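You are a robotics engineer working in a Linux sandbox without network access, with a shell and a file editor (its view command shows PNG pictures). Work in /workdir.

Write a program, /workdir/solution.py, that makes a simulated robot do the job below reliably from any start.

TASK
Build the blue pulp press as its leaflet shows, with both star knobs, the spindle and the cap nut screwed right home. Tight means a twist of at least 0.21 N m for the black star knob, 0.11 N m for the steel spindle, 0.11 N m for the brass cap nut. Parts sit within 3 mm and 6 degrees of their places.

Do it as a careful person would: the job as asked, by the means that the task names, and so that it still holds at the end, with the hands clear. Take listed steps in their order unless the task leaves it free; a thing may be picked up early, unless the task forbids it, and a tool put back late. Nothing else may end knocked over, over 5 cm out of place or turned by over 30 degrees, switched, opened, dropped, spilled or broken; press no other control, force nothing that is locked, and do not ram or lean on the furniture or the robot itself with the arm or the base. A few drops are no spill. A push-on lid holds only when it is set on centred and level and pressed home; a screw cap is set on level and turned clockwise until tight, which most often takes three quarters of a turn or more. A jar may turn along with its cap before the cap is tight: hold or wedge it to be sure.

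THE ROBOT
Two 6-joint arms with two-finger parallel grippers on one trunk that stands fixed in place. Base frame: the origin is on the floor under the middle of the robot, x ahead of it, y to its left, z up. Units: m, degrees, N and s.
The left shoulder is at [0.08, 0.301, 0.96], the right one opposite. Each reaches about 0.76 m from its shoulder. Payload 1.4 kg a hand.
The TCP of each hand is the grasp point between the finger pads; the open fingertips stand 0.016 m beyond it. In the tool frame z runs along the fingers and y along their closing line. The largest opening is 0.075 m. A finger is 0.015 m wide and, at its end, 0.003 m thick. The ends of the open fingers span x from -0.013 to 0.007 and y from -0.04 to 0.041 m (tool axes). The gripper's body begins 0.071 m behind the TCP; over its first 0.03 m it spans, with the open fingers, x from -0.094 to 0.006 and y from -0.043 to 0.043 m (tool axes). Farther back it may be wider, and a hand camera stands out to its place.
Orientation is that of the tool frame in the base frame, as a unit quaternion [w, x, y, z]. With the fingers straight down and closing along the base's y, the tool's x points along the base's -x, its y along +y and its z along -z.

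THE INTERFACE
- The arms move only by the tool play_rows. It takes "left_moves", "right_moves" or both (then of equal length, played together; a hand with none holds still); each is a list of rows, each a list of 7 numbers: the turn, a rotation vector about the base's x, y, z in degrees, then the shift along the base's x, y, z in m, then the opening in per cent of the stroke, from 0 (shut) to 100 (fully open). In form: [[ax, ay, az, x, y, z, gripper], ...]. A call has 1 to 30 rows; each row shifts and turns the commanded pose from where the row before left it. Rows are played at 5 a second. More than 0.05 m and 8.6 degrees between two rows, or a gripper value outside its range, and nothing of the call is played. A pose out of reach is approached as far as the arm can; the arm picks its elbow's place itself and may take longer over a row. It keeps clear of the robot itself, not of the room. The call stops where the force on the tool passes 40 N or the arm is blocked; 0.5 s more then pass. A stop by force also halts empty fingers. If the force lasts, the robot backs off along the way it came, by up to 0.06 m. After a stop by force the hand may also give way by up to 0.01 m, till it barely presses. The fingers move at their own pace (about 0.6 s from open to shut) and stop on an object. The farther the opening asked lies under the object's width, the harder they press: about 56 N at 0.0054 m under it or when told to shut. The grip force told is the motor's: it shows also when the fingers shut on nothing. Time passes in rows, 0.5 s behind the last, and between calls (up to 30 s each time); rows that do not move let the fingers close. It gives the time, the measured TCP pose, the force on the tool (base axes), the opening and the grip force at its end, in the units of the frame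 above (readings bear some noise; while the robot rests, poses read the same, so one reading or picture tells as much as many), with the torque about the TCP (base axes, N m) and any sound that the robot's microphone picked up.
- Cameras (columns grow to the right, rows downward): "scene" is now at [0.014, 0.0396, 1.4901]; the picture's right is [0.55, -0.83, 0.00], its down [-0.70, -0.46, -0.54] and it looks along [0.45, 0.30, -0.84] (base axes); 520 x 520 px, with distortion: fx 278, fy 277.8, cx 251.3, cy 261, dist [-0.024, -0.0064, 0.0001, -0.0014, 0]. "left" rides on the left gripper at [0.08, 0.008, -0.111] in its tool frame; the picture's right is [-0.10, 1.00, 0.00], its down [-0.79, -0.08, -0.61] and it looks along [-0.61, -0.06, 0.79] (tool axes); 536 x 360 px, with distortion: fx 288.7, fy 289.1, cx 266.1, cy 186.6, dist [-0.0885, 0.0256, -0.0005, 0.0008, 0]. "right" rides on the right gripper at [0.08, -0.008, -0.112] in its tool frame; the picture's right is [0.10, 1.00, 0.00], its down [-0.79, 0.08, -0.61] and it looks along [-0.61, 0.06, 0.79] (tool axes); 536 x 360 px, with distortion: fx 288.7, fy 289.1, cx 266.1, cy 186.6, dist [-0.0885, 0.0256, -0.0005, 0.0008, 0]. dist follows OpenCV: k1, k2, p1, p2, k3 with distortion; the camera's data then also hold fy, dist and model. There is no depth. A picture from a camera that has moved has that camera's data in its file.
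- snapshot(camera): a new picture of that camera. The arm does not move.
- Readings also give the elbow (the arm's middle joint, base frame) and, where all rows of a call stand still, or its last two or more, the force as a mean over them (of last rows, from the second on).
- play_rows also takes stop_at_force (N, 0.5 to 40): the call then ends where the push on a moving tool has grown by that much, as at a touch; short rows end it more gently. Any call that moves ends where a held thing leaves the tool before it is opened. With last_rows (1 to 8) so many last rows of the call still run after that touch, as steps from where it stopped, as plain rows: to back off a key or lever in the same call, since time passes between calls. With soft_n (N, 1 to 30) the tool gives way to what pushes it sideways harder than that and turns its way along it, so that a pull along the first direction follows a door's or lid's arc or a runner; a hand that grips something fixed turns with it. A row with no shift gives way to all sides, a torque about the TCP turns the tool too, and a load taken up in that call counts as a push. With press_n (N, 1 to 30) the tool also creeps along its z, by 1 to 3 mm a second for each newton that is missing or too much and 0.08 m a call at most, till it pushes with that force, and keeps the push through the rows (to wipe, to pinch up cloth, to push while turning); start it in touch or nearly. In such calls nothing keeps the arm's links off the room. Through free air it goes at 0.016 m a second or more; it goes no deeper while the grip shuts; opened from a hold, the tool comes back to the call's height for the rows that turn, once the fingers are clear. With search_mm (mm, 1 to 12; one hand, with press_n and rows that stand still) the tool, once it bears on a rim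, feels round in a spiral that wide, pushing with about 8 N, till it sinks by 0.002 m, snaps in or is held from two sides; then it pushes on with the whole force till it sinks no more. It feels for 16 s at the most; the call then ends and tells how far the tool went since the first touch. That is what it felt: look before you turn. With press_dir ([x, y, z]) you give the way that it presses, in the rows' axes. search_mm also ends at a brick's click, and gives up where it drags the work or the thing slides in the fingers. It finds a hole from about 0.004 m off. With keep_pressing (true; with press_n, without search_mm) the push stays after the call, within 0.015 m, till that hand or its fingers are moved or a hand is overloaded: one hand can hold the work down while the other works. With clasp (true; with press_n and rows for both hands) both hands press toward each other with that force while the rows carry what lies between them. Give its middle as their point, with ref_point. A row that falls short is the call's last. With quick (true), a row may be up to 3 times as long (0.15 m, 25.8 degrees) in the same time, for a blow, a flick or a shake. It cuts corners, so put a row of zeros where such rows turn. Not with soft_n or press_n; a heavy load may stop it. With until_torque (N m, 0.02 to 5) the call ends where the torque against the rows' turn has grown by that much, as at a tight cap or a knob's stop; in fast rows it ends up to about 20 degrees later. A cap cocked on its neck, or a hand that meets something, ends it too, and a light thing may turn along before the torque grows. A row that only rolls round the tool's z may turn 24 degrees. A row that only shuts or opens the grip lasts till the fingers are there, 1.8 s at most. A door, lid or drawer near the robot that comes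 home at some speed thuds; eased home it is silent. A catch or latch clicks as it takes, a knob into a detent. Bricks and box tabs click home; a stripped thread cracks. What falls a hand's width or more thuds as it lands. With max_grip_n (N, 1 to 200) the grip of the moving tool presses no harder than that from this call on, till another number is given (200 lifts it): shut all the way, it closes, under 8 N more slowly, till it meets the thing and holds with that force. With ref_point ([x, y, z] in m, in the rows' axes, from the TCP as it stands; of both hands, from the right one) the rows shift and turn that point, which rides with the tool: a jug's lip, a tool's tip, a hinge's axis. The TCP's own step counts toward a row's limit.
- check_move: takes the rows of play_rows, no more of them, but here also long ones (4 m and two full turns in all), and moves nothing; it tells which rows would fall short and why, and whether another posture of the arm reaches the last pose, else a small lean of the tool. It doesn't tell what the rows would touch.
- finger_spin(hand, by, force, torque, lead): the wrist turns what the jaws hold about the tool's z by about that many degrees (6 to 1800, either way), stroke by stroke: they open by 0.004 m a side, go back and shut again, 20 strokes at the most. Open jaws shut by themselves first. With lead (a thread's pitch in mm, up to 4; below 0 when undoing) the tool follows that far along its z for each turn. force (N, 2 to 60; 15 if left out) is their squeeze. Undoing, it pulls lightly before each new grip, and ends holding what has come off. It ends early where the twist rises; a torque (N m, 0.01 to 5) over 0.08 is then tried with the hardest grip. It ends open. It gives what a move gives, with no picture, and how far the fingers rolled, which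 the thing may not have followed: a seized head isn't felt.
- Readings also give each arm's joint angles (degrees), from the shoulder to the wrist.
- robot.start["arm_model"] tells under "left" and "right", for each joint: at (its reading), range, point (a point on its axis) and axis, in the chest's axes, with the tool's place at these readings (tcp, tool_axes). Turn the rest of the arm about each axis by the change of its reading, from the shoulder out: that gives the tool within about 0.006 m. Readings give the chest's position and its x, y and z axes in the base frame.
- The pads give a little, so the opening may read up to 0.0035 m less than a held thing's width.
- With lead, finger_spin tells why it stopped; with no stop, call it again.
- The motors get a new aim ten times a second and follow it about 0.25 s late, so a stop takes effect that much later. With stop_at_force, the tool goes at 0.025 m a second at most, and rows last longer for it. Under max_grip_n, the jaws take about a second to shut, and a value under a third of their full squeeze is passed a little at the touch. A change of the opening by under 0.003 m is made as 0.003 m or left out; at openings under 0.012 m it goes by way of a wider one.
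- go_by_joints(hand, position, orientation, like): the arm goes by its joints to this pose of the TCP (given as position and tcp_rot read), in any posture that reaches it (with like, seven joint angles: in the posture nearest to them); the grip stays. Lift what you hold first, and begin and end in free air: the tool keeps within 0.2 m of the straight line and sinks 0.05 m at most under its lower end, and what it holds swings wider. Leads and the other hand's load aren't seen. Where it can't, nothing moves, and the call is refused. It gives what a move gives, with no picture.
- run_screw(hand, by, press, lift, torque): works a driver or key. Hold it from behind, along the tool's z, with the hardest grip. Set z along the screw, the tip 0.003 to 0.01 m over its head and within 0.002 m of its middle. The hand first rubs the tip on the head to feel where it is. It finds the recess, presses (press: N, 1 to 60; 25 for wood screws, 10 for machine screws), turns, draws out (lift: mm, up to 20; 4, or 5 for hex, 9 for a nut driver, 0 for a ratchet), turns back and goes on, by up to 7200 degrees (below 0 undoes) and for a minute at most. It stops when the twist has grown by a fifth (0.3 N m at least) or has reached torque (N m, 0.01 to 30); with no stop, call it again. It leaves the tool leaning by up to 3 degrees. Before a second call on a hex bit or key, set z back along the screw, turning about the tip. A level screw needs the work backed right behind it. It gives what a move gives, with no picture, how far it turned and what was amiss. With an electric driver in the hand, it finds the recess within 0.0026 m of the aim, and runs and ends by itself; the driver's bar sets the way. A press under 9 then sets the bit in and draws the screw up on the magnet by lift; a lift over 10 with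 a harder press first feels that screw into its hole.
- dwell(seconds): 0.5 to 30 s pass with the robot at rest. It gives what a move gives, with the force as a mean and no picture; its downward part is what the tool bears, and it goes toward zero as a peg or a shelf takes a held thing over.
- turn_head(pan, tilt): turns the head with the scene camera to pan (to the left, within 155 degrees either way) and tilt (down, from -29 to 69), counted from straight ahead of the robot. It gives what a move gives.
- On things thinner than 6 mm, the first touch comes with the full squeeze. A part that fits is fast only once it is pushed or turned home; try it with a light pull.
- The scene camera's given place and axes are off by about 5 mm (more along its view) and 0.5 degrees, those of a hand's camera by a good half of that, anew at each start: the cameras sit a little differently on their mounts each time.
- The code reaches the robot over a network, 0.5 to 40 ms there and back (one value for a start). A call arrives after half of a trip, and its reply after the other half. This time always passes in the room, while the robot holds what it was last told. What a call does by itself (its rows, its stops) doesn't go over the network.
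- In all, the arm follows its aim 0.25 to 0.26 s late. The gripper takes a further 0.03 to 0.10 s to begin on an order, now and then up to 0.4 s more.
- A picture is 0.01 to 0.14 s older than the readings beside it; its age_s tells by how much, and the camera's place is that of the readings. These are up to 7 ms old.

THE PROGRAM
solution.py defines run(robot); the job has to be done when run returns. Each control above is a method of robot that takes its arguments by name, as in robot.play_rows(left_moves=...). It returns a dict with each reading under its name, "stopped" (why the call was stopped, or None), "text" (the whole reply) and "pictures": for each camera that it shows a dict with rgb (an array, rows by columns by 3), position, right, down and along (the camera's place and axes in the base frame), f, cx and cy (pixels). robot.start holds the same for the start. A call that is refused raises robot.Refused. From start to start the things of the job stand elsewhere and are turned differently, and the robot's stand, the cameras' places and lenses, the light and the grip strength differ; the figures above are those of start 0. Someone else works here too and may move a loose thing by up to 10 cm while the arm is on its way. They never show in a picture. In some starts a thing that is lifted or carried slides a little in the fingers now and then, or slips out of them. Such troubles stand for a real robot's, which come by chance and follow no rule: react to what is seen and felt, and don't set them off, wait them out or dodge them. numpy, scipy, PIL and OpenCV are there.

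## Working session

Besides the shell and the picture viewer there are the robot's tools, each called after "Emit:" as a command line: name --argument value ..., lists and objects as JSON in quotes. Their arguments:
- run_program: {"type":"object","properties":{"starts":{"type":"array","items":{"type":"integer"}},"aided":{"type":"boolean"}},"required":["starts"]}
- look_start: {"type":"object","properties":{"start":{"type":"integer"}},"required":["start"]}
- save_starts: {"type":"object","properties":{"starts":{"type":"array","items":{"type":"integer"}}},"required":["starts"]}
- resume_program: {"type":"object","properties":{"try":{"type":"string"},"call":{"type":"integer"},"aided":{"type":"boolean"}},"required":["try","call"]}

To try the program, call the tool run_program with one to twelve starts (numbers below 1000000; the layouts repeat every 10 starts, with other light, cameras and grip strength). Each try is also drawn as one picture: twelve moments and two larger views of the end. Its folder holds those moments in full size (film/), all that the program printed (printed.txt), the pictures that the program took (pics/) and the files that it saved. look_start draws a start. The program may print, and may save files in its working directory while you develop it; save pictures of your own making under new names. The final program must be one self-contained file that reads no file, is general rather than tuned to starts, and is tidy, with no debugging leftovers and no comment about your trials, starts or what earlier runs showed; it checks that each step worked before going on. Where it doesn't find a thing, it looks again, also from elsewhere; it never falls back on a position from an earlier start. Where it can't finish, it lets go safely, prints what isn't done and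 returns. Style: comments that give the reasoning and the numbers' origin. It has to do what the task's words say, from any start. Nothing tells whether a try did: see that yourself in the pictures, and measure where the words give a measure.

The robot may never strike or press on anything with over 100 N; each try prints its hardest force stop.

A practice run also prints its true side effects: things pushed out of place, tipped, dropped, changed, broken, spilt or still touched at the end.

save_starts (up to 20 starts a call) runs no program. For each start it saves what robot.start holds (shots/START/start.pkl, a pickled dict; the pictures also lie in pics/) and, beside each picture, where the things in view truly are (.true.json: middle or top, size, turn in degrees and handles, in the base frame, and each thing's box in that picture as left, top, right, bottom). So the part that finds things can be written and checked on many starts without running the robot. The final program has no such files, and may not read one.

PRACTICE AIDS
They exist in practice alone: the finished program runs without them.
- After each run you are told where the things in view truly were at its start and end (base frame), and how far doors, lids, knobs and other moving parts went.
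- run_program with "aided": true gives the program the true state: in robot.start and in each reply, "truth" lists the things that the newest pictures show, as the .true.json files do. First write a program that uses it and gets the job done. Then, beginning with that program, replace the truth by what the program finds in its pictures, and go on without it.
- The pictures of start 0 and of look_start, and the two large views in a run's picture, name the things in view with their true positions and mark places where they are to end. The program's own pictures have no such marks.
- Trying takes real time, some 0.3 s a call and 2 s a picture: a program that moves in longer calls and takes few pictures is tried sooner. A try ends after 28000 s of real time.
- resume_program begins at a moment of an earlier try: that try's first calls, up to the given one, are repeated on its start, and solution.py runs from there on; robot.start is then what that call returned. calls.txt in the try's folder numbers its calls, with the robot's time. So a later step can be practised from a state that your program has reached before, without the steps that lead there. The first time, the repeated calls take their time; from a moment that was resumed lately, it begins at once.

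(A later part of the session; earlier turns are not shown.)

```bash
cd /workdir && cat src/80_handling.py
```

```text
# ------------------------------------------------------------------- taking and setting down

FAIR = np.array([2.5, 2.5, 3, 1.2 * MM, 1.2 * MM, 3 * MM])      # near enough for open fingers
CAUGHT = 0.014      # friction leaves a hand 10 mm off at worst; with more, it leans on something
WOBBLE = spread((1.5, 1.5, 3), (1.5, 1.5, 2))   # of a part that has been let go on the press
SPUN = dict(knob=10, dish=3, yoke=1)    # degrees by which a part's turn may be misjudged


def height(thing, seat):
    return carried(inverse(seat.T), thing.T[:3, 3])[2]


def near_seat(thing, seat):
    return norm(gap(thing.T, seat.T)[3:5]) < 0.02


def spin_of(thing, T):
    """Degrees by which a thing is turned about its axis from the pose T."""
    return bearing((inverse(T) @ thing.T)[:3, 0])


def upright(thing, seat, rise):
    """The pose so high over a seat in which a part is turned as it is now."""
    return seat.T @ shift(z=rise) @ turn("z", spin_of(thing, seat.T))


def slack(part):
    """How well a part is lined up before it goes in. The yoke's eyes are 75 mm from its
    middle, so that 0.4 degrees of turn use up half of their play."""
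    twist = {0: 8, 1: 2, 2: 0.4}[part.turns]
    return np.array([2, 2, twist, 0.45 * part.play * MM, 0.45 * part.play * MM, 2.5 * MM])


class Handling(Planner):

    carry = None        # the one that was begun last
    vouched = None      # a thing that was missed, and then found where it was thought to be

    def press(self):
        return [t for t in self.things if self.base in t.chain()]

    def find_spin(self, views, thing):
        if thing.name in SPUN:
            hunt(views, [thing], self.things, thing,
                 twist_grid((turning(thing.T[:3, 2], SPUN[thing.name] / 2), 7)))

    def eye_on(self, arm, thing, reach):
        """Finds, in a new picture, where a thing and its neighbours are from the hand."""
        view, lying = self.look(arm), thing.name == "spindle" and not thing.parent
        near = [t for t in self.things if norm(t.T[:3, 3] - thing.T[:3, 3]) < 0.2 + t.shape.radius
                and t is not arm.held and (t.parent or t.name not in ("leaflet", "spindle"))]
        hunt([view], near if lying else self.press() if thing.parent else [thing],
             self.things, arm.hand,
             twist_grid(*[(sliding(axis, 1.5), reach) for axis in view.camera.T[:3, :2].T]))
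        freedom = {t: spread((0, 0, 1), (2, 2, 0)) for t in near if t not in self.press()}
        freedom[arm.hand] = spread(0.4, 3)
        freedom[thing] = spread((0, 0, 5), (0.15, 0.15, 2) if thing.parent else (3, 3, 0))
        self.find_spin([view], thing)
        found = fit([view], near, self.things, freedom, (6, 6, 4, 4, 3, 2, 2))[0]
        arm.believe()
        others = [t for t in self.things if t is not thing]
        shown = view.shows(carried(thing.T, thing.shape.skin), others).mean()
        if lying:
            merit, seen = self.match_spindle([view], spot_under(thing, self.table),
                                             4 + 2 * reach, thing.T[:3, 2])
            self.note("lying", view, [seen], merit, shown, gap(thing.T, seen.T))
            there = merit > 4 and seen.T[:3, 2] @ thing.T[:3, 2] > 0.9
            if there and shown > 0.4:
                thing.T = seen.T @ turn("z", spin_of(thing, seen.T))    # its roll doesn't show
        else:
            self.note("eye", view, [t for t in near if t is not thing] + [thing], found[thing], shown)
            there = found[thing] > (0.25 if thing.parent else 0.3)
        # Of a part that is largely hidden, one picture proves nothing.
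        if not there and shown > (0.7 if lying else 0.3) and thing is not self.vouched:
            raise Lost(thing, f"the {thing.name} is not where it was")

    def surround(self, arm, thing, grasp, spin, spare):
        """Brings the open fingers down round a thing, along the plane of their pads."""
        planned, gape = thing.T, grasp.gape(spare)

        def tool(rise):
            # A round part is taken from the planned side, however the pictures find it turned.
            turned = 0 if PARTS[thing.name].turns else spin_of(thing, planned)
            return raised(thing.T @ grasp.tool(spin - turned), rise)

        def column(rises):
            Q = arm.joints(np.array([tool(rise) for rise in rises]))
            return Q, self.clearance(arm, Q, finger_balls(gape), [thing]) / MM

        clear = max(top(thing) - carried(tool(0), PINCH)[2] + 0.018, 0.02)   # tips over its top
        self.park(self.other(arm))
        rises = np.arange(clear + 0.03, 0.019, -0.01)
        hovers, room = column(rises)
        margin = np.minimum(np.minimum(arm.leeway(hovers), room / 2), 3)
        highest = np.minimum.accumulate(margin[::-1])[::-1].round().argmax()
        clear = min(clear, rises[highest])
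        enough = min(column(np.linspace(0, clear, 6))[1].min(), 8) - 3.5
        self.travel(arm, hovers[highest], gape)
        self.eye_on(arm, thing, 6)
        if column(np.linspace(0, clear, 6))[1].min() < enough:
            raise Mishap(f"there is less room round the {thing.name} than it seemed")
        arm.move(arm.line(tool(clear)), 0.5)
        self.eye_on(arm, thing, 2)
        arm.trim(tool(clear), FAIR * [1, 1, 1, 1.5, 1.5, 2], PINCH, 5)
        arm.move(arm.line(tool(2 * MM)), 0.25)
        blocked = norm(gap(arm.hand.T, tool(2 * MM))[3:]) > CAUGHT
        if blocked or arm.trim(tool(0.5 * MM), np.r_[FAIR[:5], 1.2 * MM], PINCH, 6) > 4:
            raise Mishap(f"the fingers don't get round the {thing.name}")

    def rake(self, thing, pull):
        """Draws a part nearer. The hook may be aimed up to 6 mm under the table, so as to
        slide on it for sure; at full stretch the soft arm makes 1 N of that."""
        arm, hoe, start, end = pull
        self.park(self.other(arm))
        self.draw_back()
        if hoe:
            self.take(hoe)
        else:
            arm.grip(0)
            arm.play([], 3)
        tip = carried(hoe.thing.local, FOOT) if hoe else TIP[:3, 3]
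        clear = top(thing) - self.table + 0.016
        tool = lambda hook, rise=0: shift(*thing.T[:3, 3] + rise * UP) @ hook @ shift(*-tip)
        self.travel(arm, arm.joints(tool(start, clear)))
        for reach in (6, 2):
            self.eye_on(arm, thing, reach)
            if arm.leeway(arm.joints(np.array([tool(start), tool(start, clear)]))).min() < 0:
                raise Mishap(f"the {thing.name} lies farther off than it seemed")
            arm.trim(tool(start, clear), FAIR, tip, 5)
        arm.move(arm.line(tool(start, 0.014)), 0.2)
        arm.trim(tool(start, 0.014), FAIR, tip, 4)
        arm.sink(carried(arm.hand.T, tip)[2] - carried(tool(start), tip)[2], tip)
        self.note("hooked", gap(arm.hand.T @ shift(*tip), tool(start) @ shift(*tip)))
        twist = gap(start, end)
        stroke = nudged(start, np.outer(np.linspace(0.1, 1, 10), twist))
        arm.move(arm.joints(tool(stroke)), 0.2, free=False)
        self.note("raked", gap(arm.hand.T @ shift(*tip), tool(end) @ shift(*tip)))
        drawn = twist[3:] * [1, 1, 0]
        thing.T = shift(*drawn) @ thing.T
        self.missing.add(thing)
        arm.move(arm.line(shift(*-4 * MM * unit(drawn)) @ arm.hand.T), 0.2, free=False)
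        arm.rise(clear + 0.02)
        if hoe:
            self.check_hold(arm)
            self.set_down(hoe)
        self.find_again(thing)
        self.missing.discard(thing)

    def take(self, carry):
        self.carry = carry
        thing, arm, grasp = carry[:3]
        rise, spare = headroom(thing, thing.parent)
        self.surround(arm, thing, grasp, carry.spin, spare)
        arm.grip(0, PARTS[thing.name].squeeze)
        self.note("grip", gap(thing.T @ grasp.tool(carry.spin), arm.hand.T), arm.opening)
        if abs(arm.opening - (grasp.width - MM)) > 4 * MM:
            raise Lost(thing, f"the fingers missed the {thing.name}")
        thing.attach(arm.hand)
        arm.held, arm.gripped = thing, arm.opening
        # The pads have centred it and set it square to themselves.
        planned, y = inverse(grasp.tool(carry.spin)), np.array([0, 1, 0])
        pivot = shift(*carried(inverse(planned), PINCH))
        off, axis = gap(planned @ pivot, thing.local @ pivot), planned[:3, 2] * (1 - y)
        off = np.r_[off[:3] * y + (off[:3] @ axis) * axis, off[3:] * (1 - y)]
        thing.local = nudged(planned @ pivot, off) @ inverse(pivot)
        arm.rise(rise, 0.4)
        self.check_hold(arm)

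    def slip(self, arm, mm, degrees):
        """The freedom of a part between the pads: it may slide along them and swing about
        the closing line. But a stubby part hardly swings, and pictures misjudge its lean."""
        thing, (x, y, z) = arm.held, arm.hand.T[:3, :3].T
        degrees *= thing.shape.radius > 0.022
        pinch = carried(arm.hand.T, PINCH) - thing.T[:3, 3]
        return np.array([sliding(x, mm), sliding(z, mm), turning(y, degrees, pinch),
                         sliding(y, 1 if thing.name == "knob" else 0.4), turning(x, 0.3, pinch),
                         turning(z, 0.3, pinch),
                         turning(thing.T[:3, 2], SPUN.get(thing.name, 0))]).T

    def check_hold(self, arm):
        """Measures how the part lies in the fingers; it may have slid or turned there. The
        farther a fit strays from what was known, the more edges it has to gain."""
        thing, view = arm.held, self.look(arm)
        if arm.opening < arm.gripped / 2:
            raise Mishap(f"the {thing.name} has slipped out")
        A, known, fits = self.slip(arm, 1, 1.5).T, thing.local, []
        for reach, handicap in ((0, 0), (3, 0.03), (9, 0.12)):
            thing.local = known
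            if reach and thing.name in SPUN:
                hunt([view], [thing], [thing], thing, twist_grid(
                    (A[6] / 2, {"yoke": 30}.get(thing.name, 7)), (2 * A[0], 2)))
            if reach:
                hunt([view], [thing], [thing], thing, twist_grid(*[(a, reach) for a in A[:3]]))
            found = fit([view], [thing], [thing], {thing: self.slip(arm, 1.5, 2)},
                        (6, 4, 4, 3, 2, 2))[0]
            fits.append((found[thing] - handicap, thing.local))
        found, thing.local = max(fits, key=lambda option: option[0])
        self.note("hold", view, thing, [f for f, _ in fits], gap(known, thing.local))
        if found < 0.23:
            raise Mishap(f"the {thing.name} is not seen in the hand")

    def post_watcher(self, arm, seat, entry):
        """A hand's camera looks along its fingers and can't tell depth; so the other hand
        watches from the side, and from a new place each time. Returns the arms with a view."""
        watcher, thing, point = self.other(arm), arm.held, carried(seat.T, [0, 0, entry])
        Q, cameras = self.vantages(watcher, point, 0.15, 0.36, 30000)
        # It stays there while the part goes all the way down, so it must be out of that way.
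        way = arm.line(shift(z=-height(thing, seat)) @ arm.hand.T)[::-2]
        C, R = arm.balls(way, finger_balls(arm.opening)[::3])
        centres, radii = watcher.balls(Q, finger_balls(WIDEST)[::3])
        least = np.tile(R, len(way)) + radii[:, None] + ROOMY + 5 * MM
        clear = [k for k, B in enumerate(centres) if (cdist(B, C.reshape(-1, 3)) > least).all()]
        Q, cameras = Q[clear], cameras[clear]
        eyes, own = cameras[:, :3, 3], carried(arm.hand.T, arm.mount[:3, 3]) - point
        skin = carried(thing.T, thing.shape.skin)
        P = np.r_[skin[::1 + len(skin) // 20], point + Tube.ring(0.02, 0)[0][::6]]
        hands, balls = self.in_the_way(watcher)
        known = [t for t in self.things if t is not thing] + [hands[1 + self.arms.index(arm)]]
        merit = self.share_in_view(watcher, cameras, P) ** 2 / norm(eyes - point)
        merit *= 0.1 + np.abs(np.sin(np.radians(bearing(eyes - point) - bearing(own))))
        merit *= np.minimum(norm(eyes - carried(watcher.hand.T, watcher.mount[:3, 3])), 0.12)
        best = np.argsort(-merit)[:60]
        merit = [merit[k] * in_sight(P, eyes[k], known, balls).mean() ** 2 for k in best]
        posted = self.take_post(watcher, Q[best[np.argsort(merit)[::-1][:3]]])
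        return [arm, watcher] if posted else [arm]

    def sight_press(self, arms, thing, freedom, reach):
        """Fits the hands and one part against the press, in new pictures. Returns the shares
        of the edges found of the press and of that part."""
        for watcher in arms[1:]:
            watcher.relax()     # it may have crept on, unread, while the other arm worked
        views = [self.look(arm) for arm in arms]
        press = [t for t in self.press() if t is not thing]
        for view in views if reach else ():
            hunt([view], press, self.things, view.camera.parent, twist_grid(
                *[(sliding(axis, 1.2), reach) for axis in view.camera.T[:3, :2].T]))
        free = {arm.hand: spread(0.4, 3) if reach else spread(0.2, 1.5) for arm in arms}
        free.update({t: spread((0, 0, 0.3), (0.3, 0.3, 0.3)) for t in press if t is not self.base})
        free[thing] = freedom
        found, in_view, _ = fit(views, press + [thing], self.things, free, (6, 6, 4, 4, 3, 3, 2, 2))
        if thing is arms[0].held and len(arms) > 1:
            # Along the holder's line of sight the fit may have caught on the wrong edges.
            first, hand = {frame: frame.local for frame in free}, arms[0].hand
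            depth = unit((thing.T[:3, 3] - views[0].eye) * [1, 1, 0])
            hunt(views[1:], [thing], self.things, hand, twist_grid(
                (sliding(depth, 0.6), 12), (sliding(UP, 0.8), 4), (turning(hand.T[:3, 1], 1), 3)))
            second = fit(views, press + [thing], self.things, free, (4, 4, 3, 3, 2, 2))
            if second[0][thing] > found[thing]:
                found, in_view, _ = second
            else:
                for frame, local in first.items():
                    frame.local = local
        for arm in arms:
            arm.believe()
        of_press = np.average([found[t] for t in press], weights=[in_view[t] for t in press])
        self.note("sight", views, press + [thing], (of_press, found[thing]))
        return of_press, found[thing]

    def sight_hold(self, arms, reach=0):
        thing = arms[0].held
        of_press, of_part = self.sight_press(arms, thing, self.slip(arms[0], 1.5, 2), reach)
        if of_press < 0.35:
            raise Lost(self.base, "the press is not where it was")
        if of_part < 0.35:
            self.check_hold(arms[0])

    def placing(self, carry, place):
        """The tool's pose that has the held part so high over a place, as it now lies in the
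        fingers."""
        thing, turns = carry.arm.held, PARTS[carry.arm.held.name].turns
        turned = bearing((carry.grasp.tool(carry.spin_there) @ thing.local)[:3, 0])
        turned -= wrapped(turned, 360 / turns) if turns else 0
        return lambda rise: shift(z=rise) @ place.T @ turn("z", turned) @ inverse(thing.local)

    def set_down(self, carry):
        """Puts the held part on the table, aiming 5 mm under it to be sure of the touch."""
        arm, tool = carry.arm, self.placing(carry, Frame(carry.stop))
        self.travel(arm, arm.joints(tool(0.04)))
        arm.move(arm.line(tool(0.008)), 0.3)
        arm.trim(tool(0.008), FAIR * [1, 1, 3, 3, 3, 1], PINCH, 4)
        arm.sink(0.013, PINCH)
        thing = self.release(arm, None, 0.04)
        thing.T = carry.stop @ turn("z", spin_of(thing, carry.stop))

    def enter(self, arm, tool, seat):
        """Lines the held part up over its place and lowers it till its host guides it.
        Returns the arms that have a view of it."""
        thing = arm.held
        part, hover = PARTS[thing.name], 4 * MM
        entry, free = part.entry * MM, (part.entry - part.thread) * MM
        plunge, enough = min(free + MM, 7 * MM), min(free - 2.1 * MM, 3.5 * MM)

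        def poised():
            q = arm.joints(shift(*aside) @ tool(entry))
            if arm.leeway(q) < 0:
                raise Mishap(f"the {thing.name} has slid too far in the fingers")
            return arm.pose(arm.sunk(q, -hover, thing.local[:3, 3]))

        # Should the pictures mislead, later tries are made farther, nearer and to the sides.
        offsets = [(0, 0), (0, 0), (1, 0), (0, 0), (-1, 0), (0, 1), (0, -1)]
        for tried, (far, left) in enumerate(offsets):
            if tried % 2 == 0:
                self.check_hold(arm)
            if tried in (0, 3):
                arms = self.post_watcher(arm, seat, entry)
                self.sight_hold(arms, 6)
            heading = turn("z", bearing(arm.hand.T[:3, 2]))
            aside = carried(heading, [far, left, 0]) * part.play * MM
            for _ in range(3):
                if norm(gap(arm.hand.T, poised())[3:]) > 4 * MM:
                    arm.move([arm.joints(poised())], 0.15)
                arm.trim(poised(), slack(part), thing.local[:3, 3])
                self.sight_hold(arms)
                miss = gap(thing.T, poised() @ thing.local)
                self.note("miss", miss)
                if np.abs(miss / slack(part)).max() < 1.4:
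                    break
            over = height(thing, seat) - entry
            arm.sink(over + plunge, thing.local[:3, 3])
            self.note("depth", entry - height(thing, seat), gap(thing.T, seat.T))
            if MM < entry - height(thing, seat) < enough:
                # It is past the rim, but the shoulder's arc has it rubbing on one side.
                arm.move(arm.line(shift(*aside) @ tool(entry - plunge - MM)), 0.1, free=False)
                self.note("depth", entry - height(thing, seat), gap(thing.T, seat.T))
            depth = entry - height(thing, seat)
            if depth > enough and norm(gap(thing.T, seat.T)[3:5]) < 8 * MM:
                return arms
            arm.move([arm.sunk(arm.q, -hover - depth - 2 * MM, thing.local[:3, 3])],
                     0.15, free=False)
        raise Lost(self.base, f"the {thing.name} won't go in")      # the press may have moved

    def insert(self, carry, seat):
        arm, thing = carry.arm, carry.arm.held
        part, tool = PARTS[thing.name], self.placing(carry, seat)
        entry, rest = part.entry * MM, part.thread * MM
        self.travel(arm, arm.joints(tool(entry + 0.03)))
        arm.move(arm.line(tool(entry + 0.014)), 0.3)
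        arms = self.enter(arm, tool, seat)
        if height(thing, seat) > rest + 4 * MM:
            arm.move(arm.line(tool(rest + 2 * MM)), 0.2, free=False)
        # Its guide leaves it some play, and the plays of a stack add up: so centre it.
        centred = tool(height(thing, seat))
        arm.trim(centred, FAIR * [1, 1, 1, 0.7, 0.7, 1], thing.local[:3, 3], 4)
        arm.sink(max(height(thing, seat) - rest, 0) + 2 * MM, thing.local[:3, 3])
        self.note("seat", gap(thing.T, seat.T))
        self.release(arm, self.base, np.clip(entry + 0.03, 0.04, 0.07))
        self.check_seat(arms, thing, seat, rest)

    def sits(self, thing, seat, rise):
        """Whether a part is in its seat, or as much over it as its thread may hold it up. At
        first only three quarters of the task's 3 mm and 6 degrees will do."""
        off, turns = gap(seat.T, thing.T)[3:] / MM, PARTS[thing.name].turns
        twist = wrapped(spin_of(thing, seat.T), 360 / turns) if turns else 0
        aloft = off[2] - np.clip(off[2], 0, (rise / MM + 3) * (rise > 0))
        worst = max(norm(off[:2]) / 3, abs(aloft) / 2.7, lean(thing.T) / 5.4, abs(twist) / 6)
        return worst < min(0.75 + 0.1 * self.setbacks, 1)

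    def check_seat(self, arms, thing, seat, rise):
        """Makes sure that a part is where it was put, `rise` over its seat."""
        thing.T = upright(thing, seat, rise)
        found = self.sight_press(arms, thing, WOBBLE, 2)[1]
        self.note("set", thing.name, gap(seat.T @ shift(z=rise), thing.T)[3:] * 1e3, lean(thing.T), spin_of(thing, seat.T), found)
        if found < 0.36:
            raise Lost(thing, f"the {thing.name} is not seen in its place")
        if not self.sits(thing, seat, rise):
            raise Mishap(f"the {thing.name} sits askew")
        self.settle(thing, seat, rise)

    def settle(self, thing, seat, rise):
        """A part that rests in its seat is level; the pictures only place it within its play."""
        aside = gap(seat.T, thing.T)[3:5]
        thing.T = shift(*aside) @ upright(thing, seat, height(thing, seat) if rise else 0)

    def find_at_seat(self, thing, seat):
        """A part that was lost over its seat may well have slid down its guide. If so, about
        half of its edges or more show there; if not, a third at the most."""
        part, point, fits = PARTS[thing.name], seat.T[:3, 3], []
        rises = [*np.arange(part.thread, -1, -2.5) * MM,
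                 np.clip(height(thing, seat), 0, part.entry * MM)]
        poses = [upright(thing, seat, rise) for rise in rises]
        thing.attach(self.base)
        thing.T = poses[0]
        with self.wary_of(thing):
            views = [self.glance(point, 0.07)]
            views.append(self.glance(point, 0.07, views))
        for T in poses:
            thing.T = T
            self.find_spin(views, thing)
            found, in_view, _ = fit(views, [thing], self.things, {thing: WOBBLE}, (4, 3, 2, 2))
            fits.append((found[thing] * (in_view[thing] > 15), thing.T))
        found, thing.T = max(fits, key=lambda option: option[0])
        self.note("at seat", views, [thing], [f for f, _ in fits], gap(seat.T, thing.T))
        return found > 0.42

    def release(self, arm, parent, rise):
        arm.relax()
        thing, arm.held = arm.held, None
        thing.attach(parent)
        arm.grip(arm.opening + 0.01)
        arm.rise(rise)
        return thing
```

```bash
cd /workdir && cat src/85_screwing.py src/90_run.py
```

```text
# ------------------------------------------------------------------------------ screwing
# The tilted hand swings round the part's axis, lets go, swings back and grips again.

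LIGHT_GRIP, FIRM_GRIP = 15, 45      # N; the first slips at about 0.2 N m, and so strips no thread
DOWNWARD = np.array([0, 0, 0, 0, 0, -2.0])      # N, to let a thread catch
WRIST_FRICTION = 0.2    # N m: the most that the twist reads while a part turns freely
WIND_UP = 0.045         # N m for each degree that the aim runs ahead of a part that is stuck


class Screwing(Handling):

    def screw(self, thing, seat):
        """Runs a part down in quick, light strokes. Within the pictures' error of its seat,
        or where it stops sinking, it is turned step by step with a firm grip till it's tight."""
        part = PARTS[thing.name]
        pitch, limit = part.pitch * MM, WRIST_FRICTION + 2 * part.tight
        arm, grasp, spins = self.plan_strokes(thing, seat)
        self.surround(arm, thing, grasp, spins[0] - spin_of(thing, seat.T), 0.014)

        def path(spins, pitch=0):
            axis = pose(seat.T[:3, :3], thing.T[:3, 3])
            return arm.joints(axis @ shift(z=pitch * (spins - spins[0]) / 360) @ grasp.tool(spins))

        def spin():
            middle = spins.mean()
            off = inverse(seat.T) @ arm.hand.T @ inverse(grasp.tool(middle))
            return middle + bearing(off[:3, 0])

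        bias, turned, unseen, seen = np.zeros(6), 0, 0, height(thing, seat)
        stalled = resisted = False
        while True:
            if turned > 360 * (part.thread / part.pitch + 4):
                raise Mishap(f"the {thing.name} turns and turns")
            to_go = 360 * (height(thing, seat) - 0.4 * MM) / pitch
            firm = stalled or to_go < 30
            arm.grip(0, FIRM_GRIP if firm else LIGHT_GRIP)
            if abs(arm.opening - part.width * MM) > 5 * MM:
                raise Mishap(f"the fingers missed the {thing.name}")
            start = aim = spin()
            try:
                if not firm:
                    end = max(spins[-1], start - to_go)
                    arm.move(path(np.linspace(start, end, len(spins)), pitch),
                             1.2, False, 2, DOWNWARD)
                while firm and aim > spins[-1] and (arm.twist < limit or aim == start):
                    aim -= np.clip((limit + 0.05 - max(arm.twist, 0)) / WIND_UP,
                                   2, 4 if resisted else 8)
                    arm.play(arm.aims_along(path(np.array([start, aim]), pitch)[1:], DOWNWARD), 2)
                    self.note("step", start - aim, start - spin(), arm.twist)
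                # Tight is what a fresh grip turns no farther than the pads give, or ride
                # over one of the nut's ten ribs.
                resisted = arm.twist > (limit if firm else WRIST_FRICTION)
                tight = firm and resisted and start - spin() < 32
            except Halted:
                resisted, tight = True, False       # the part has forced the fingers off it
            angle = start - spin()
            self.note("stroke", firm, resisted, angle, arm.twist, arm.opening, height(thing, seat))
            drop = min(pitch * angle / 360, max(height(thing, seat), 0))
            thing.T = thing.T @ shift(z=-drop) @ turn("z", -angle)
            turned, unseen = turned + max(angle, 30), unseen + max(angle, 30)
            if firm or resisted:
                arm.relax()
            arm.grip(grasp.gape(0.014))
            if not tight:
                Q = path(np.linspace(spin(), spins[0], len(spins)))
                arm.move(Q + np.outer(np.linspace(0, 1, len(Q)), bias), 1.2, False, 1)
                bias += 0.5 * (Q[-1] - arm.q).clip(-1, 1)
            stalled = firm or resisted
            if resisted or unseen > 300:
                arm.play([], 2)
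                thing.T = upright(thing, seat, height(thing, seat))
                self.eye_on(arm, thing, 1)
                self.note("high", gap(seat.T, thing.T))
                sunk, seen = seen - height(thing, seat), height(thing, seat)
                stalled = resisted or (seen < 2 * MM and sunk < 0.4 * pitch * unseen / 360)
                unseen = 0
            if tight:
                break
            ready = arm.pose(path(spins[:1])[0])
            if norm(gap(arm.hand.T, ready)[3:]) > CAUGHT:
                raise Mishap("the fingers have caught on the press")
            if np.abs(gap(arm.hand.T, ready) / FAIR).max() > 2.2:
                arm.rebase()
                arm.trim(ready, FAIR * [1, 1, 2, 1.6, 1.6, 0.6], PINCH, 4)
        arm.rise(top(thing) - carried(arm.hand.T, PINCH)[2] + 0.035)
        self.check_seat([arm], thing, seat, 0)


# ------------------------------------------------------------------------------- the job

class Job(Screwing):

    def __init__(self, robot):
        super().__init__(robot)
        self.placed, self.started = [], set()

    def order(self):
        """The parts and their seats, in the order of the leaflet."""
        hosts = {"base": self.base}
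        for name, part in PARTS.items():
            if self.lacking(name):
                raise Mishap(f"a {name} is nowhere to be seen")
            # Of two like parts, each goes to the rod on its own side.
            alike = sorted(self.named(name), key=lambda t: t.T[:3, 3] @ self.base.T[:3, 0])
            for thing, place in zip(alike, part.seats):
                yield thing, Frame(place, hosts[part.host])
                hosts[name] = thing

    def hemmed_in(self, steps):
        """The parts that no hand will get at with ease, once the press has grown to their turn."""
        places, found = {thing: thing.local for thing, _ in steps}, []
        for thing, seat in steps:
            found += [thing] * int(self.holds(thing, thing.T).max() < 0.12)
            thing.local = seat.T
        for thing, place in places.items():
            thing.local = place
        return found

    def build(self):
        steps = list(self.order())
        awkward = self.hemmed_in(steps)
        for thing, seat in steps:
            if thing in awkward:
                self.persevere(
                    lambda: thing not in self.hemmed_in(steps) or self.fetch(thing, seat),
                    thing, seat, 9)
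        for thing, seat in steps:
            if not self.persevere(lambda: self.advance(thing, seat), thing, seat, 12):
                raise Mishap(f"the {thing.name} could not be fitted")
            self.placed.append(thing.name)

    def persevere(self, step, thing, seat, tries):
        """Repeats a step till it reports success, starting afresh after each mishap."""
        trouble, self.setbacks = None, 0
        for _ in range(tries):
            try:
                if trouble:
                    self.recover(thing, seat)
                    trouble = None
                if step():
                    return True
            except Mishap as mishap:
                trouble, self.setbacks = mishap, self.setbacks + 1
                print(f"{mishap}; trying again".capitalize())
                self.note("mishap", mishap)
                if isinstance(mishap, Lost):
                    self.missing.add(mishap.thing)
        if trouble:
            self.recover(thing, seat)
        return False

    def fetch(self, thing, seat):
        """Moves a part to a handier place before its turn. Tells whether that is all that
        can be done for it now."""
        place, host = seat.local, PARTS[thing.name].host
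        while host != "base":       # its hosts are not in their places yet
            place, host = PARTS[host].seats[0] @ place, PARTS[host].host
        carry = self.plan(thing, Frame(place, self.base), early=True)
        if carry:
            self.take(carry)
            self.set_down(carry)
            return True
        pull = self.plan_rake(thing)
        if pull:
            self.rake(thing, pull)
        return not pull

    def advance(self, thing, seat):
        """One carry, and the screwing if it was the last. Tells whether the part is home."""
        if thing not in self.started:
            carry = self.plan(thing, seat)
            if carry is None:
                pull = not thing.parent and self.plan_rake(thing)
                if not pull:
                    raise Lost(thing, f"no hand gets at the {thing.name}")
                self.rake(thing, pull)
                return False
            self.take(carry)
            if carry.stop is not None:
                self.set_down(carry)
                return False
            self.insert(carry, seat)
            self.started.add(thing)
        if PARTS[thing.name].thread:
            self.screw(thing, seat)
        return True

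    def free_hand(self, arm, seat):
        """Gets a hand out of a tight spot, and notices if it has lost its part."""
        thing, rise = arm.held, 0.04
        if thing:
            arm.play([], 4)     # fingers that have lost their part take a moment to shut
        if thing and arm.opening < arm.gripped / 2:
            thing.attach(None)
            arm.held = None
            self.missing.add(thing)
        elif thing and near_seat(thing, seat):
            rise = max(PARTS[thing.name].entry * MM + 0.02 - height(thing, seat), 0.01)
        if not arm.held and arm.asked == 0:
            arm.grip(arm.opening + 0.012)
        if self.clearance(arm, arm.q[None], arm.riders())[0] < ROOMY - MM:
            arm.rise(rise)

    def recover(self, part, seat):
        """Empties the hands, and looks for whatever is not where it was thought to be."""
        self.vouched = None
        # One hand may be in the other's way, so they take turns to go first.
        for arm in self.arms[::(-1) ** self.setbacks]:
            self.free_hand(arm, seat)
        for arm in self.arms:
            if arm.held:
                self.park(self.other(arm))
                try:
                    self.check_hold(arm)
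                except Mishap:
                    self.missing.add(arm.held)
                if arm.held.name in TUMBLES:
                    self.missing.add(arm.held)      # it may have been taken the wrong way up
                aside = self.plan(arm.held, seat, self.carry)
                if aside is None:
                    raise Mishap(f"there is no room to put the {arm.held.name} down")
                self.set_down(aside)
        while self.missing:
            thing = min(self.missing, key=self.things.index)
            self.started.discard(thing)
            believed = thing.T
            if not (thing is part and near_seat(thing, seat) and self.find_at_seat(thing, seat)):
                self.find_again(thing)
            elif self.sits(thing, seat, PARTS[thing.name].thread * MM):
                self.settle(thing, seat, PARTS[thing.name].thread * MM)
                self.started.add(thing)
            self.missing.discard(thing)
            if norm(gap(believed, thing.T)[3:]) < 0.01:
                self.vouched = thing
        if self.setbacks % 3 == 0 and not part.parent and self.holds(part, part.T).max() < 0.5:
            # Three setbacks with a part that is hard to get at: it had better lie elsewhere.
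            pull = self.plan_rake(part)
            if pull:
                self.rake(part, pull)

    def finish(self):
        """Leaves the hands empty and clear, and says what isn't done."""
        for arm in 3 * self.arms:       # one may have to wait till the other is out of its way
            try:
                self.let_go(arm)
                self.draw_back()
                self.park(arm)
            except Mishap as mishap:
                print(f"While clearing away: {mishap}")
        wanted = collections.Counter({name: len(part.seats) for name, part in PARTS.items()})
        undone = list((wanted - collections.Counter(self.placed)).elements())
        print("Not done: " + ", ".join(undone) if undone else "The press is built.")

    def let_go(self, arm):
        """Lowers what a hand still holds till something bears it, and opens the fingers."""
        while arm.held:
            before = arm.hand.T[2, 3]
            with contextlib.suppress(Halted):
                arm.move(arm.line(shift(z=-0.015) @ arm.hand.T), 0.2, free=False)
            if before - arm.hand.T[2, 3] < 0.008:
                self.release(arm, None, 0.05)
        if arm.asked == 0:
            arm.grip(arm.opening + 0.012)


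def run(robot):
    job = Job(robot)
    try:
        job.survey()
        job.build()
    except Mishap as mishap:
        print(f"Gave up: {mishap}")
    finally:
        job.finish()
```

```bash
cd /workdir && cat src/50_arm.py src/60_room.py
```

```text
# ----------------------------------------------------------------------- moving an arm

class Mishap(Exception):
    """A step went wrong in a way that a fresh attempt may put right."""


class Halted(Mishap):
    """The robot has ended a move early."""


class Lost(Mishap):
    """A thing has to be looked for before the next attempt."""

    def __init__(self, thing, why):
        super().__init__(why)
        self.thing = thing


class Arm:
    """One arm, driven joint by joint.

    The robot follows rows of tool poses, but its errors belong to the joints: each reads a
    fixed angle wrong (`offset`) and trails its aim by its friction, and the whole arm sits a
    little askew on the trunk (`stand`). So all motion is planned in true joint angles, and
    the aim leads each moving joint by the lag that it will have.
    """

    PLAY = np.array([0.18, 0.06, 0, 0.03, 0.09, 0.07])      # a link trails its motor by this
    SCATTER = np.array([0.04, 0.1, 0.1, 0.35, 0.25, 0.2])   # of a joint's smallest moves

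    def __init__(self, robot, name):
        self.robot, self.name, self.side = robot, name, SIDES[name]
        self.offset, self.held, self.gripped = np.zeros(6), None, 0
        self.stand = self.usual_stand = np.eye(4)
        self.learnt = np.zeros((2, 6))      # lag beyond the usual, going down and going up
        self.way, self.reading, self.trail = np.ones(6), 0, 0
        self.read(robot.start)
        self.aim, self.asked = self.reading, WIDEST
        self.mount = inverse(self.hand.T) @ camera_pose(robot.start["pictures"][name])

    def read(self, reply):
        w, x, y, z = reply[self.name + "_tcp_rot"]
        T = pose(Rotation.from_quat([x, y, z, w]).as_matrix(), reply[self.name + "_position"])
        before, self.reading = self.reading, joints_for(self.side, T)
        self.trail = np.clip(self.trail + self.reading - before, -self.PLAY, self.PLAY)
        self.posture = reply[self.name + "_joint angles"]
        self.opening = max(reply[self.name + "_grip_width"], 0)
        self.twist = reply[self.name + "_moment"][2]    # against a clockwise turn, from above
        self.renew()

    def renew(self):
        """A new frame for the hand, so that earlier pictures keep theirs."""
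        self.q = self.reading + self.offset - self.trail
        self.hand = Frame(self.pose(self.q))
        if self.held:
            self.held.parent = self.hand

    def believe(self):
        """Keeps, for the moves near here, what a picture has shown of the hand's pose."""
        self.stand = self.hand.T @ inverse(tool_pose(self.side, self.q))

    def pose(self, q):
        return self.stand @ tool_pose(self.side, q)

    def joints(self, T):
        return joints_for(self.side, inverse(self.stand) @ T)

    def balls(self, q, *riders):
        centres, radii = arm_balls(self.side, q, *riders)
        return carried(self.stand, centres), radii

    def leeway(self, q):
        return leeway(q - self.offset)

    def lead(self, q, way, push=np.zeros(6)):
        """Degrees by which the aim must lead joints that move `way` (1, -1, or 0 to rest in
        the middle of their friction). The shoulder's friction grows with the reach. `push`
        is a twist and a force to bear on the work, besides the weight of what is held."""
        T = self.pose(q)
        reach = norm((T[:3, 3] - shoulder(self.side))[:2])
        friction = np.array([0.45, 0.3 + 2.4 * reach, 1.0, 0.8, 0.85, 0.8])
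        if self.held:
            weight = np.array([0, 0, PARTS[self.held.name].weight])
            lever = carried(T @ self.held.local, self.held.shape.centre) - T[:3, 3]
            push = push + np.r_[np.cross(lever, weight), weight]
        effort = jacobian(self.side, q).T @ np.r_[push[:3], np.degrees(push[3:])] / STIFFNESS
        learnt = self.learnt.mean(0) + way * (self.learnt[1] - self.learnt[0]) / 2
        return way * (friction + self.PLAY) + learnt + effort

    def play(self, aims, rest=0, **options):
        """Sends aims (joint angles as read) as rows, split to stay within a row's limits."""
        grip, rows = 100 * self.asked / WIDEST, []
        aims = attainable(np.reshape(aims, (-1, 6)))
        poses = tool_pose(self.side, np.array([self.aim, *aims]))
        for step in gap(poses[:-1], poses[1:]) if len(aims) else ():
            n = 1 + int(max(norm(step[:3]) / 8.55, norm(step[3:]) / 0.049))
            rows += [[*(step / n), grip]] * n
        rows += [[0] * 6 + [grip]] * rest
        calls = -(-len(rows) // 30)
        for i in range(calls):
            part = rows[i * len(rows) // calls:(i + 1) * len(rows) // calls]
            try:
                reply = self.robot.play_rows(**{self.name + "_moves": part}, **options)
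            except self.robot.Refused as refusal:
                self.rebase()
                raise Halted(f"the {self.name} arm refused a move: {refusal}")
            self.read(reply)
            hindered = reply["stopped"] or "leant on" in reply["text"]
            if hindered or "out of reach" in reply["text"]:
                self.rebase()
                if hindered or len(aims):       # rows that stand still only lose their aim
                    raise Halted(f"the {self.name} arm {reply['stopped'] or 'was hindered'}")
        if len(aims):
            self.aim = aims[-1]

    def rebase(self):
        """Rows count from the robot's own aim, which isn't known after a call that ended early,
        and drifts by some mm over many calls. A move by the joints, to where the arm is
        anyway, sets it anew."""
        self.aim = attainable(self.reading + self.lead(self.q, np.zeros(6)))
        T = tool_pose(self.side, self.aim)
        x, y, z, w = Rotation.from_matrix(T[:3, :3]).as_quat()
        try:
            self.read(self.robot.go_by_joints(hand=self.name, position=T[:3, 3].tolist(),
                                              orientation=[w, x, y, z], like=list(self.posture)))
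        except self.robot.Refused:
            self.aim = self.reading

    def aims_along(self, path, push=np.zeros(6)):
        """The aims for a path of true angles. Friction holds a joint best that has under 0.1
        degrees to go in all, if its aim leaves it in peace."""
        aims, reached, way = [], self.q, np.zeros(6)
        for q in path:
            moves = np.abs(q - reached) > np.where((q - reached) * way > 0, 0, 0.1)
            way = np.where(moves, np.sign(q - reached), way)
            reached = np.where(moves, q, reached)
            aims.append(np.where(way, reached - self.offset, self.reading)
                        + self.lead(q, way, push))
        self.way = way
        return aims

    def paced(self, corners, pace):
        """Rows through the corners that start and end gently. At a pace of 1 the fastest
        row takes the hand 35 mm or turns a joint 7 degrees."""
        Q = np.array([self.q, *corners])
        steps = np.diff(Q, axis=0)
        travel = [norm(jacobian(self.side, q + d / 2)[3:] @ d) for q, d in zip(Q, steps)]
        cost = np.maximum(np.array(travel) / 0.035, np.abs(steps).max(1) / 7) / pace + 1e-6
        run = np.r_[0, np.cumsum(cost)]
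        rows = np.arange(4 + int(run[-1])) + 0.5
        done = np.cumsum(np.minimum(np.minimum(rows / 3, rows[::-1] / 4), 1))
        return np.stack([np.interp(run[-1] * done / done[-1], run, q) for q in Q.T], 1)

    def move(self, corners, pace=1.0, free=True, rest=3, push=np.zeros(6)):
        """Moves through joint angles. In free air, what is left over teaches the lags."""
        path = self.paced(corners, pace)
        lately = path[-1] - (path[-5] if len(path) > 4 else self.q)
        self.play(self.aims_along(path, push), rest)
        if free:
            self.learn(path[-1], lately * self.way > 0.4, 0.5)

    def relax(self):
        """Puts the aims in the middle of the joints' friction, where nothing creeps."""
        self.play([self.reading + self.lead(self.q, np.zeros(6))])

    def learn(self, goal, joints, gain):
        miss = np.clip(goal - self.q, -1, 1) * joints
        self.learnt[(self.way > 0).astype(int), np.arange(6)] += gain * miss
        self.learnt = self.learnt.clip(-1.5, 1.5)

    def trim(self, goal, slack, point=np.zeros(3), tries=12):
        """Nudges the tool's `point` to within `slack` (a twist) of its place at the pose
        `goal`. A joint sticks and then jumps, so only those move whose gain outweighs their
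        scatter (which grows by a fifth of the step), and from rest they are first aimed a
        little short. Returns what is left, in units of the slack."""
        subsets = np.array(list(itertools.product((False, True), repeat=6)))
        way, short = np.zeros(6), np.zeros(6)
        for tried in range(tries + 1):
            here = self.hand.T @ shift(*point)
            miss = gap(here, goal @ shift(*point)) / slack
            if np.abs(miss).max() < 1 or tried == tries:
                break
            J = jacobian(self.side, self.q, here[:3, 3]) / slack[:, None]
            lever, Js = norm(J.T), J * subsets[:, None]
            Jt = np.swapaxes(Js, 1, 2)
            moves = np.linalg.solve(Jt @ Js + np.diag((0.2 * lever) ** 2),
                                    Jt @ miss[:, None])[..., 0]
            cost = (norm(moves @ J.T - miss) ** 2
                    + norm(lever * np.hypot(subsets * self.SCATTER, 0.2 * moves)) ** 2)
            step = moves[1 + cost[1:].argmin()]
            going_on, way = np.sign(step) == way, np.sign(step)
            rested = self.reading + self.lead(self.q, 0.75 * way) + 0.7 * step
            creep = self.aim + way * np.maximum(0.8 * np.abs(step), 0.06 + short)
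            before = self.q
            self.play([np.where(going_on & (way != 0), creep, rested)], 2)
            short = np.where((self.q - before) * way < 0.05, 0.08, 0)
        self.relax()
        return np.abs(miss).max()

    def sunk(self, q, depth, point):
        """The angles q with the shoulder moved so far that the tool's `point` is lower."""
        rate = jacobian(self.side, q, carried(self.pose(q), point))[5, 1]
        return q - [0, depth / rate, 0, 0, 0, 0]

    def sink(self, depth, point):
        """The last millimetres down are left to the shoulder, while friction holds the other
        joints: that way nothing jumps aside."""
        self.move([self.sunk(self.q, depth, point)], 0.05, free=False)

    def line(self, goal):
        """Joint angles along a straight line from here to a tool pose."""
        twist = gap(self.hand.T, goal)
        n = 2 + int(max(norm(twist[3:]) / 0.01, norm(twist[:3]) / 4))
        return self.joints(nudged(self.hand.T, np.outer(np.linspace(0, 1, n)[1:], twist)))

    def rise(self, height, pace=0.3):
        """Straight up, as far as the joints allow."""
        path = self.line(shift(z=height) @ self.hand.T)
        path = path[np.cumprod(self.leeway(path) > -2) > 0]
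        if len(path):
            self.move(path, pace, free=False)

    def grip(self, opening, force=200):
        self.asked = min(opening, WIDEST)
        self.play([], 1, max_grip_n=force)

    def riders(self, opening=None):
        """Balls for the fingers and for what they hold, in the tool's frame."""
        balls = finger_balls(self.opening if opening is None else opening)
        if self.held:
            skin = carried(self.held.local, self.held.shape.skin)
            balls = np.r_[balls, np.c_[skin, np.zeros(len(skin))]]
        return balls


def camera_pose(picture):
    axes = np.array([picture["right"], picture["down"], picture["along"]]).T
    return squared(pose(axes, picture["position"]))


# ------------------------------------------------------------ finding a way through the room

LOWEST_FLOOR = -4 * MM      # the table's height is known better than any thing's place
ROOMY = 0.025       # clearance on the way: at speed the hand strays by a good centimetre
PARKED = np.array([0, -35, 100, 80, 90, 0.0])   # folded over the shoulder, out of all views


class Room:
    """What stands where, and how the arms get about between it."""

    def __init__(self, robot):
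        self.robot = robot
        self.arms = [Arm(robot, name) for name in SIDES]
        self.head = Frame(camera_pose(robot.start["pictures"]["scene"]))
        self.things, self.clutter, self.fences = [], None, []
        self.missing = set()        # things that are not where they are thought to be
        self.bench = None           # points where there is sure to be table
        self.table = 0.74           # a usual table; the first pictures measure it
        self.floor = ROD_TOP * MM   # till it is surveyed, things this high may stand anywhere
        self.dice = np.random.default_rng(0)

    def note(self, *what):
        pass

    def other(self, arm):
        return self.arms[arm is self.arms[0]]

    def look(self, arm=None):
        """A picture from an arm's hand, or else from the head."""
        name = arm.name if arm else "scene"
        picture = self.robot.snapshot(camera=name)["pictures"][name]
        return View(picture, Frame(arm.mount, arm.hand) if arm else self.head,
                    *self.in_the_way(arm))

    def in_the_way(self, looking):
        hands, balls = [TRUNK], [np.zeros((0, 4))]
        for arm in self.arms:
            hands.append(Thing("hand", hand_shape(arm.opening), np.eye(4), arm.hand))
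            if arm is not looking:
                centres, radii = arm.balls(arm.q)
                balls.append(np.c_[centres, radii + 3 * MM])
        return hands, np.concatenate(balls)

    def clearance(self, *args, **options):
        return self.rooms(*args, **options).min((1, 2))

    def rooms(self, arm, Q, riders, ignore=(), alone=False):
        """At each of the joint angles Q, the room of each of the arm's balls, up to ROOMY:
        over the floor, and to all else."""
        centres, radii = arm.balls(Q, riders)
        P, r = centres.reshape(-1, 3), np.tile(radii, len(Q))
        over_floor, room = np.minimum(
            P[:, 2] - self.table - r - [[self.floor], [LOWEST_FLOOR]], ROOMY)
        for thing in self.things + [TRUNK]:
            if thing is not arm.held and thing not in ignore:
                T, shape = thing.T, thing.shape
                near = norm(P - carried(T, shape.centre)) < shape.radius + r + room
                if near.any():
                    room[near] = np.minimum(
                        room[near], shape.distance(carried(inverse(T), P[near])) - r[near])
        for outward, bottles, wall in self.fences:
            out = P @ outward + r
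            over = P[:, 2] - r - self.table - 0.1
            room = np.minimum(room, np.minimum(wall - out, np.maximum(bottles - out, over)))
        if self.clutter:
            low = P[:, 2] - r < self.clutter.maxes[2] + ROOMY
            room[low] = np.minimum(room[low], self.clutter.query(
                P[low], distance_upper_bound=0.08)[0] - r[low] - 5 * MM)
        if not alone:
            # 20 mm more for the other arm, or the robot would take avoiding action itself.
            other = self.other(arm)
            C, R = other.balls(other.q, finger_balls(other.opening)[::3])
            near = (np.abs(P - P.clip(C.min(0), C.max(0))).max(1) < r + 0.09)
            room[near] = np.minimum(room[near], (cdist(P[near], C) - R).min(1) - r[near] - 0.02)
        return np.stack([over_floor, room], 1).reshape(len(Q), len(radii), 2)

    def route(self, arm, goal, riders, roomy):
        """Corners of a clear path to the joint angles `goal`, or None. Detours are drawn at
        random, upwards and towards the shoulder only: no picture vouches for the far side."""
        ends = np.array([arm.q, goal])
        tips = arm.pose(ends)[:, :3, 3]
        # Near an end in a tight spot, the room has only to grow with the distance. But nothing
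        # may come closer than 3 mm that is not so close already.
        tight = self.rooms(arm, ends, riders)
        tight = np.minimum(tight, np.maximum(tight.min(1, keepdims=True), 6 * MM)) - 3 * MM

        def clear(Q):
            growth = 12 * roomy * np.maximum(cdist(arm.pose(Q)[:, :3, 3], tips) - 0.03, 0)
            need = np.minimum((tight + growth[..., None, None]).min(1), roomy - MM)
            return (self.rooms(arm, Q, riders) >= need).all((1, 2))

        def passable(a, b):
            n = 3 + int(np.abs(b - a) @ [0.5, 0.5, 0.4, 0.25, 0.2, 0.15] / 0.7)
            Q = np.linspace(a, b, n)
            return clear(Q[2::5]).all() and clear(Q).all()

        def shortest(Q):
            Q = np.r_[ends, Q]
            length, checked = cdist(*[Q * [1, 1, 0.8, 0.5, 0.4, 0.3]] * 2) + 3, set()
            while (before := dijkstra(length, indices=0, return_predecessors=True)[1])[1] >= 0:
                nodes = [1]
                while nodes[0] != 0:
                    nodes.insert(0, before[nodes[0]])
                for a, b in zip(nodes, nodes[1:]):
                    if (a, b) not in checked and not passable(Q[a], Q[b]):
                        length[a, b] = length[b, a] = np.inf
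                        break
                    checked.add((a, b))
                else:
                    return list(Q[nodes[1:]])
            return None

        if tight[1].min() < -5 * MM:
            return None
        if passable(*ends):
            return [goal]
        n = 400
        shares = self.dice.uniform(-0.6, 1.6, (n, 1)).clip(0, 1)
        T = arm.pose(ends[0] + shares * (ends[1] - ends[0]))
        swing = turn("z", bearing(T[:, :3, 3] - shoulder(arm.side)))[:, :3, :3]
        step = self.dice.uniform([-1, -0.4, -0.1], [0.1, 0.4, 1], (n, 3))
        step *= self.dice.uniform(0.03, 0.3, (n, 1))
        T[:, :3, 3] += (swing @ step[..., None])[..., 0]
        over_ends = shift(z=np.array([0.03, 0.06, 0.1, 0.14, 0.18]))[:, None] @ arm.pose(ends)
        Q = arm.joints(np.r_[over_ends.reshape(-1, 4, 4), T])
        Q = Q[arm.leeway(Q) > 4]
        Q = Q[clear(Q)]
        if arm.held and len(Q):
            # A part may slip at any time, so detours over the table come first.
            spots = carried(arm.pose(Q) @ arm.held.local, arm.held.shape.centre)[:, :2]
            Q = Q[np.argsort(cdist(spots, self.bench[:, :2]).min(1) > 0.015, kind="stable")]
        folded = [PARKED + [q[0], 0, 0, 0, 0, 0] for q in ends]
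        return shortest(Q[:24]) or shortest(np.r_[Q[:60], folded])

    def travel(self, arm, goal, gape=None, insist=True):
        """Goes to the joint angles `goal`, the slower the less room there is. Tells whether
        there was a way. Fingers that are to have a new `gape` close first but open last, since
        they may start from between the rods."""
        arm.stand = arm.usual_stand
        arm.renew()
        narrow = arm.opening if gape is None else min(gape, arm.opening)
        riders = arm.riders(narrow)
        corners = arm.leeway(goal) > 0 and self.route(arm, goal, riders, ROOMY)
        if not corners and insist and self.park(self.other(arm)):
            corners = self.route(arm, goal, riders, ROOMY)
        if not corners and (insist or goal is PARKED):
            corners = arm.leeway(goal) > -2 and self.route(arm, goal, riders, ROOMY / 2)
        if not corners and insist:
            raise Mishap(f"no clear way for the {arm.name} arm")
        if not corners:
            return False
        if narrow < arm.opening - MM:
            arm.grip(gape)
        if arm.asked and not arm.held:
            arm.rebase()
        for corner in corners:
            Q = np.linspace(arm.q, corner, 13)[1:]
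            pace = np.clip(self.clearance(arm, Q, riders) / ROOMY, 0.3, 0.7 if arm.held else 1)
            last = corner is corners[-1] and goal is not PARKED
            arm.move(Q, pace, free=last, rest=3 * last)
        if gape not in (None, arm.asked):
            arm.grip(gape)
        return True

    def park(self, arm):
        """Folds an arm away; tells whether it moved."""
        return np.abs(arm.q - PARKED).max() > 5 and self.travel(arm, PARKED, insist=False)

    def draw_back(self, rise=0.04):
        """Lifts any hand that is close to something."""
        for arm in self.arms:
            if self.clearance(arm, arm.q[None], arm.riders())[0] < ROOMY - MM:
                arm.rise(rise)

    def vantages(self, arm, target, near, far, n=12000):
        """Random clear joint angles from which the open hand's camera faces a point, with the
        cameras' poses. The point lies above the fingertips in the picture, or between them."""
        draw = lambda low, high: self.dice.uniform(low, high, n)
        heading = bearing(target - shoulder(arm.side)) + draw(-80, 80)
        T = (turn("z", heading) @ turn("y", -draw(-20, 65)) @ turn("x", draw(-15, 15)) @ DOWN)
        up = draw(-0.1, 0.45)
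        ray = unit(np.c_[draw(-1, 1) * np.where(up > 0.25, 0.35, 0.08), -up, np.ones(n)])
        T[:, :3, 3] = target - (T @ arm.mount @ shift(*(ray.T * draw(near, far))))[:, :3, 3]
        Q = arm.joints(T)
        Q = Q[(arm.leeway(Q) > 6) & (Q[:, 1] > PARKED[1] - 10)][:1000]
        Q = Q[self.clearance(arm, Q, finger_balls(WIDEST)) >= ROOMY - MM][:400]
        return Q, arm.pose(Q) @ arm.mount

    def take_post(self, arm, Q):
        """Goes with open fingers to the first of the joint angles Q that there is a way to."""
        return any(self.travel(arm, q, WIDEST, insist=False) for q in Q)

    def share_in_view(self, arm, cameras, P):
        """For each pose of a hand's camera, the share of the points that it would show past
        its own fingers. The picture spans 40 degrees to each side and 30 upwards."""
        C = carried(inverse(cameras), P).reshape(-1, 3)
        shown = (np.abs(C[:, :2]) < C[:, 2:] * [0.85, 0.58]).all(1)
        shown[shown] = ~hand_shape(WIDEST).hides(carried(arm.mount, C[shown]), arm.mount[:3, 3])
        return shown.reshape(len(cameras), len(P)).mean(1)
```

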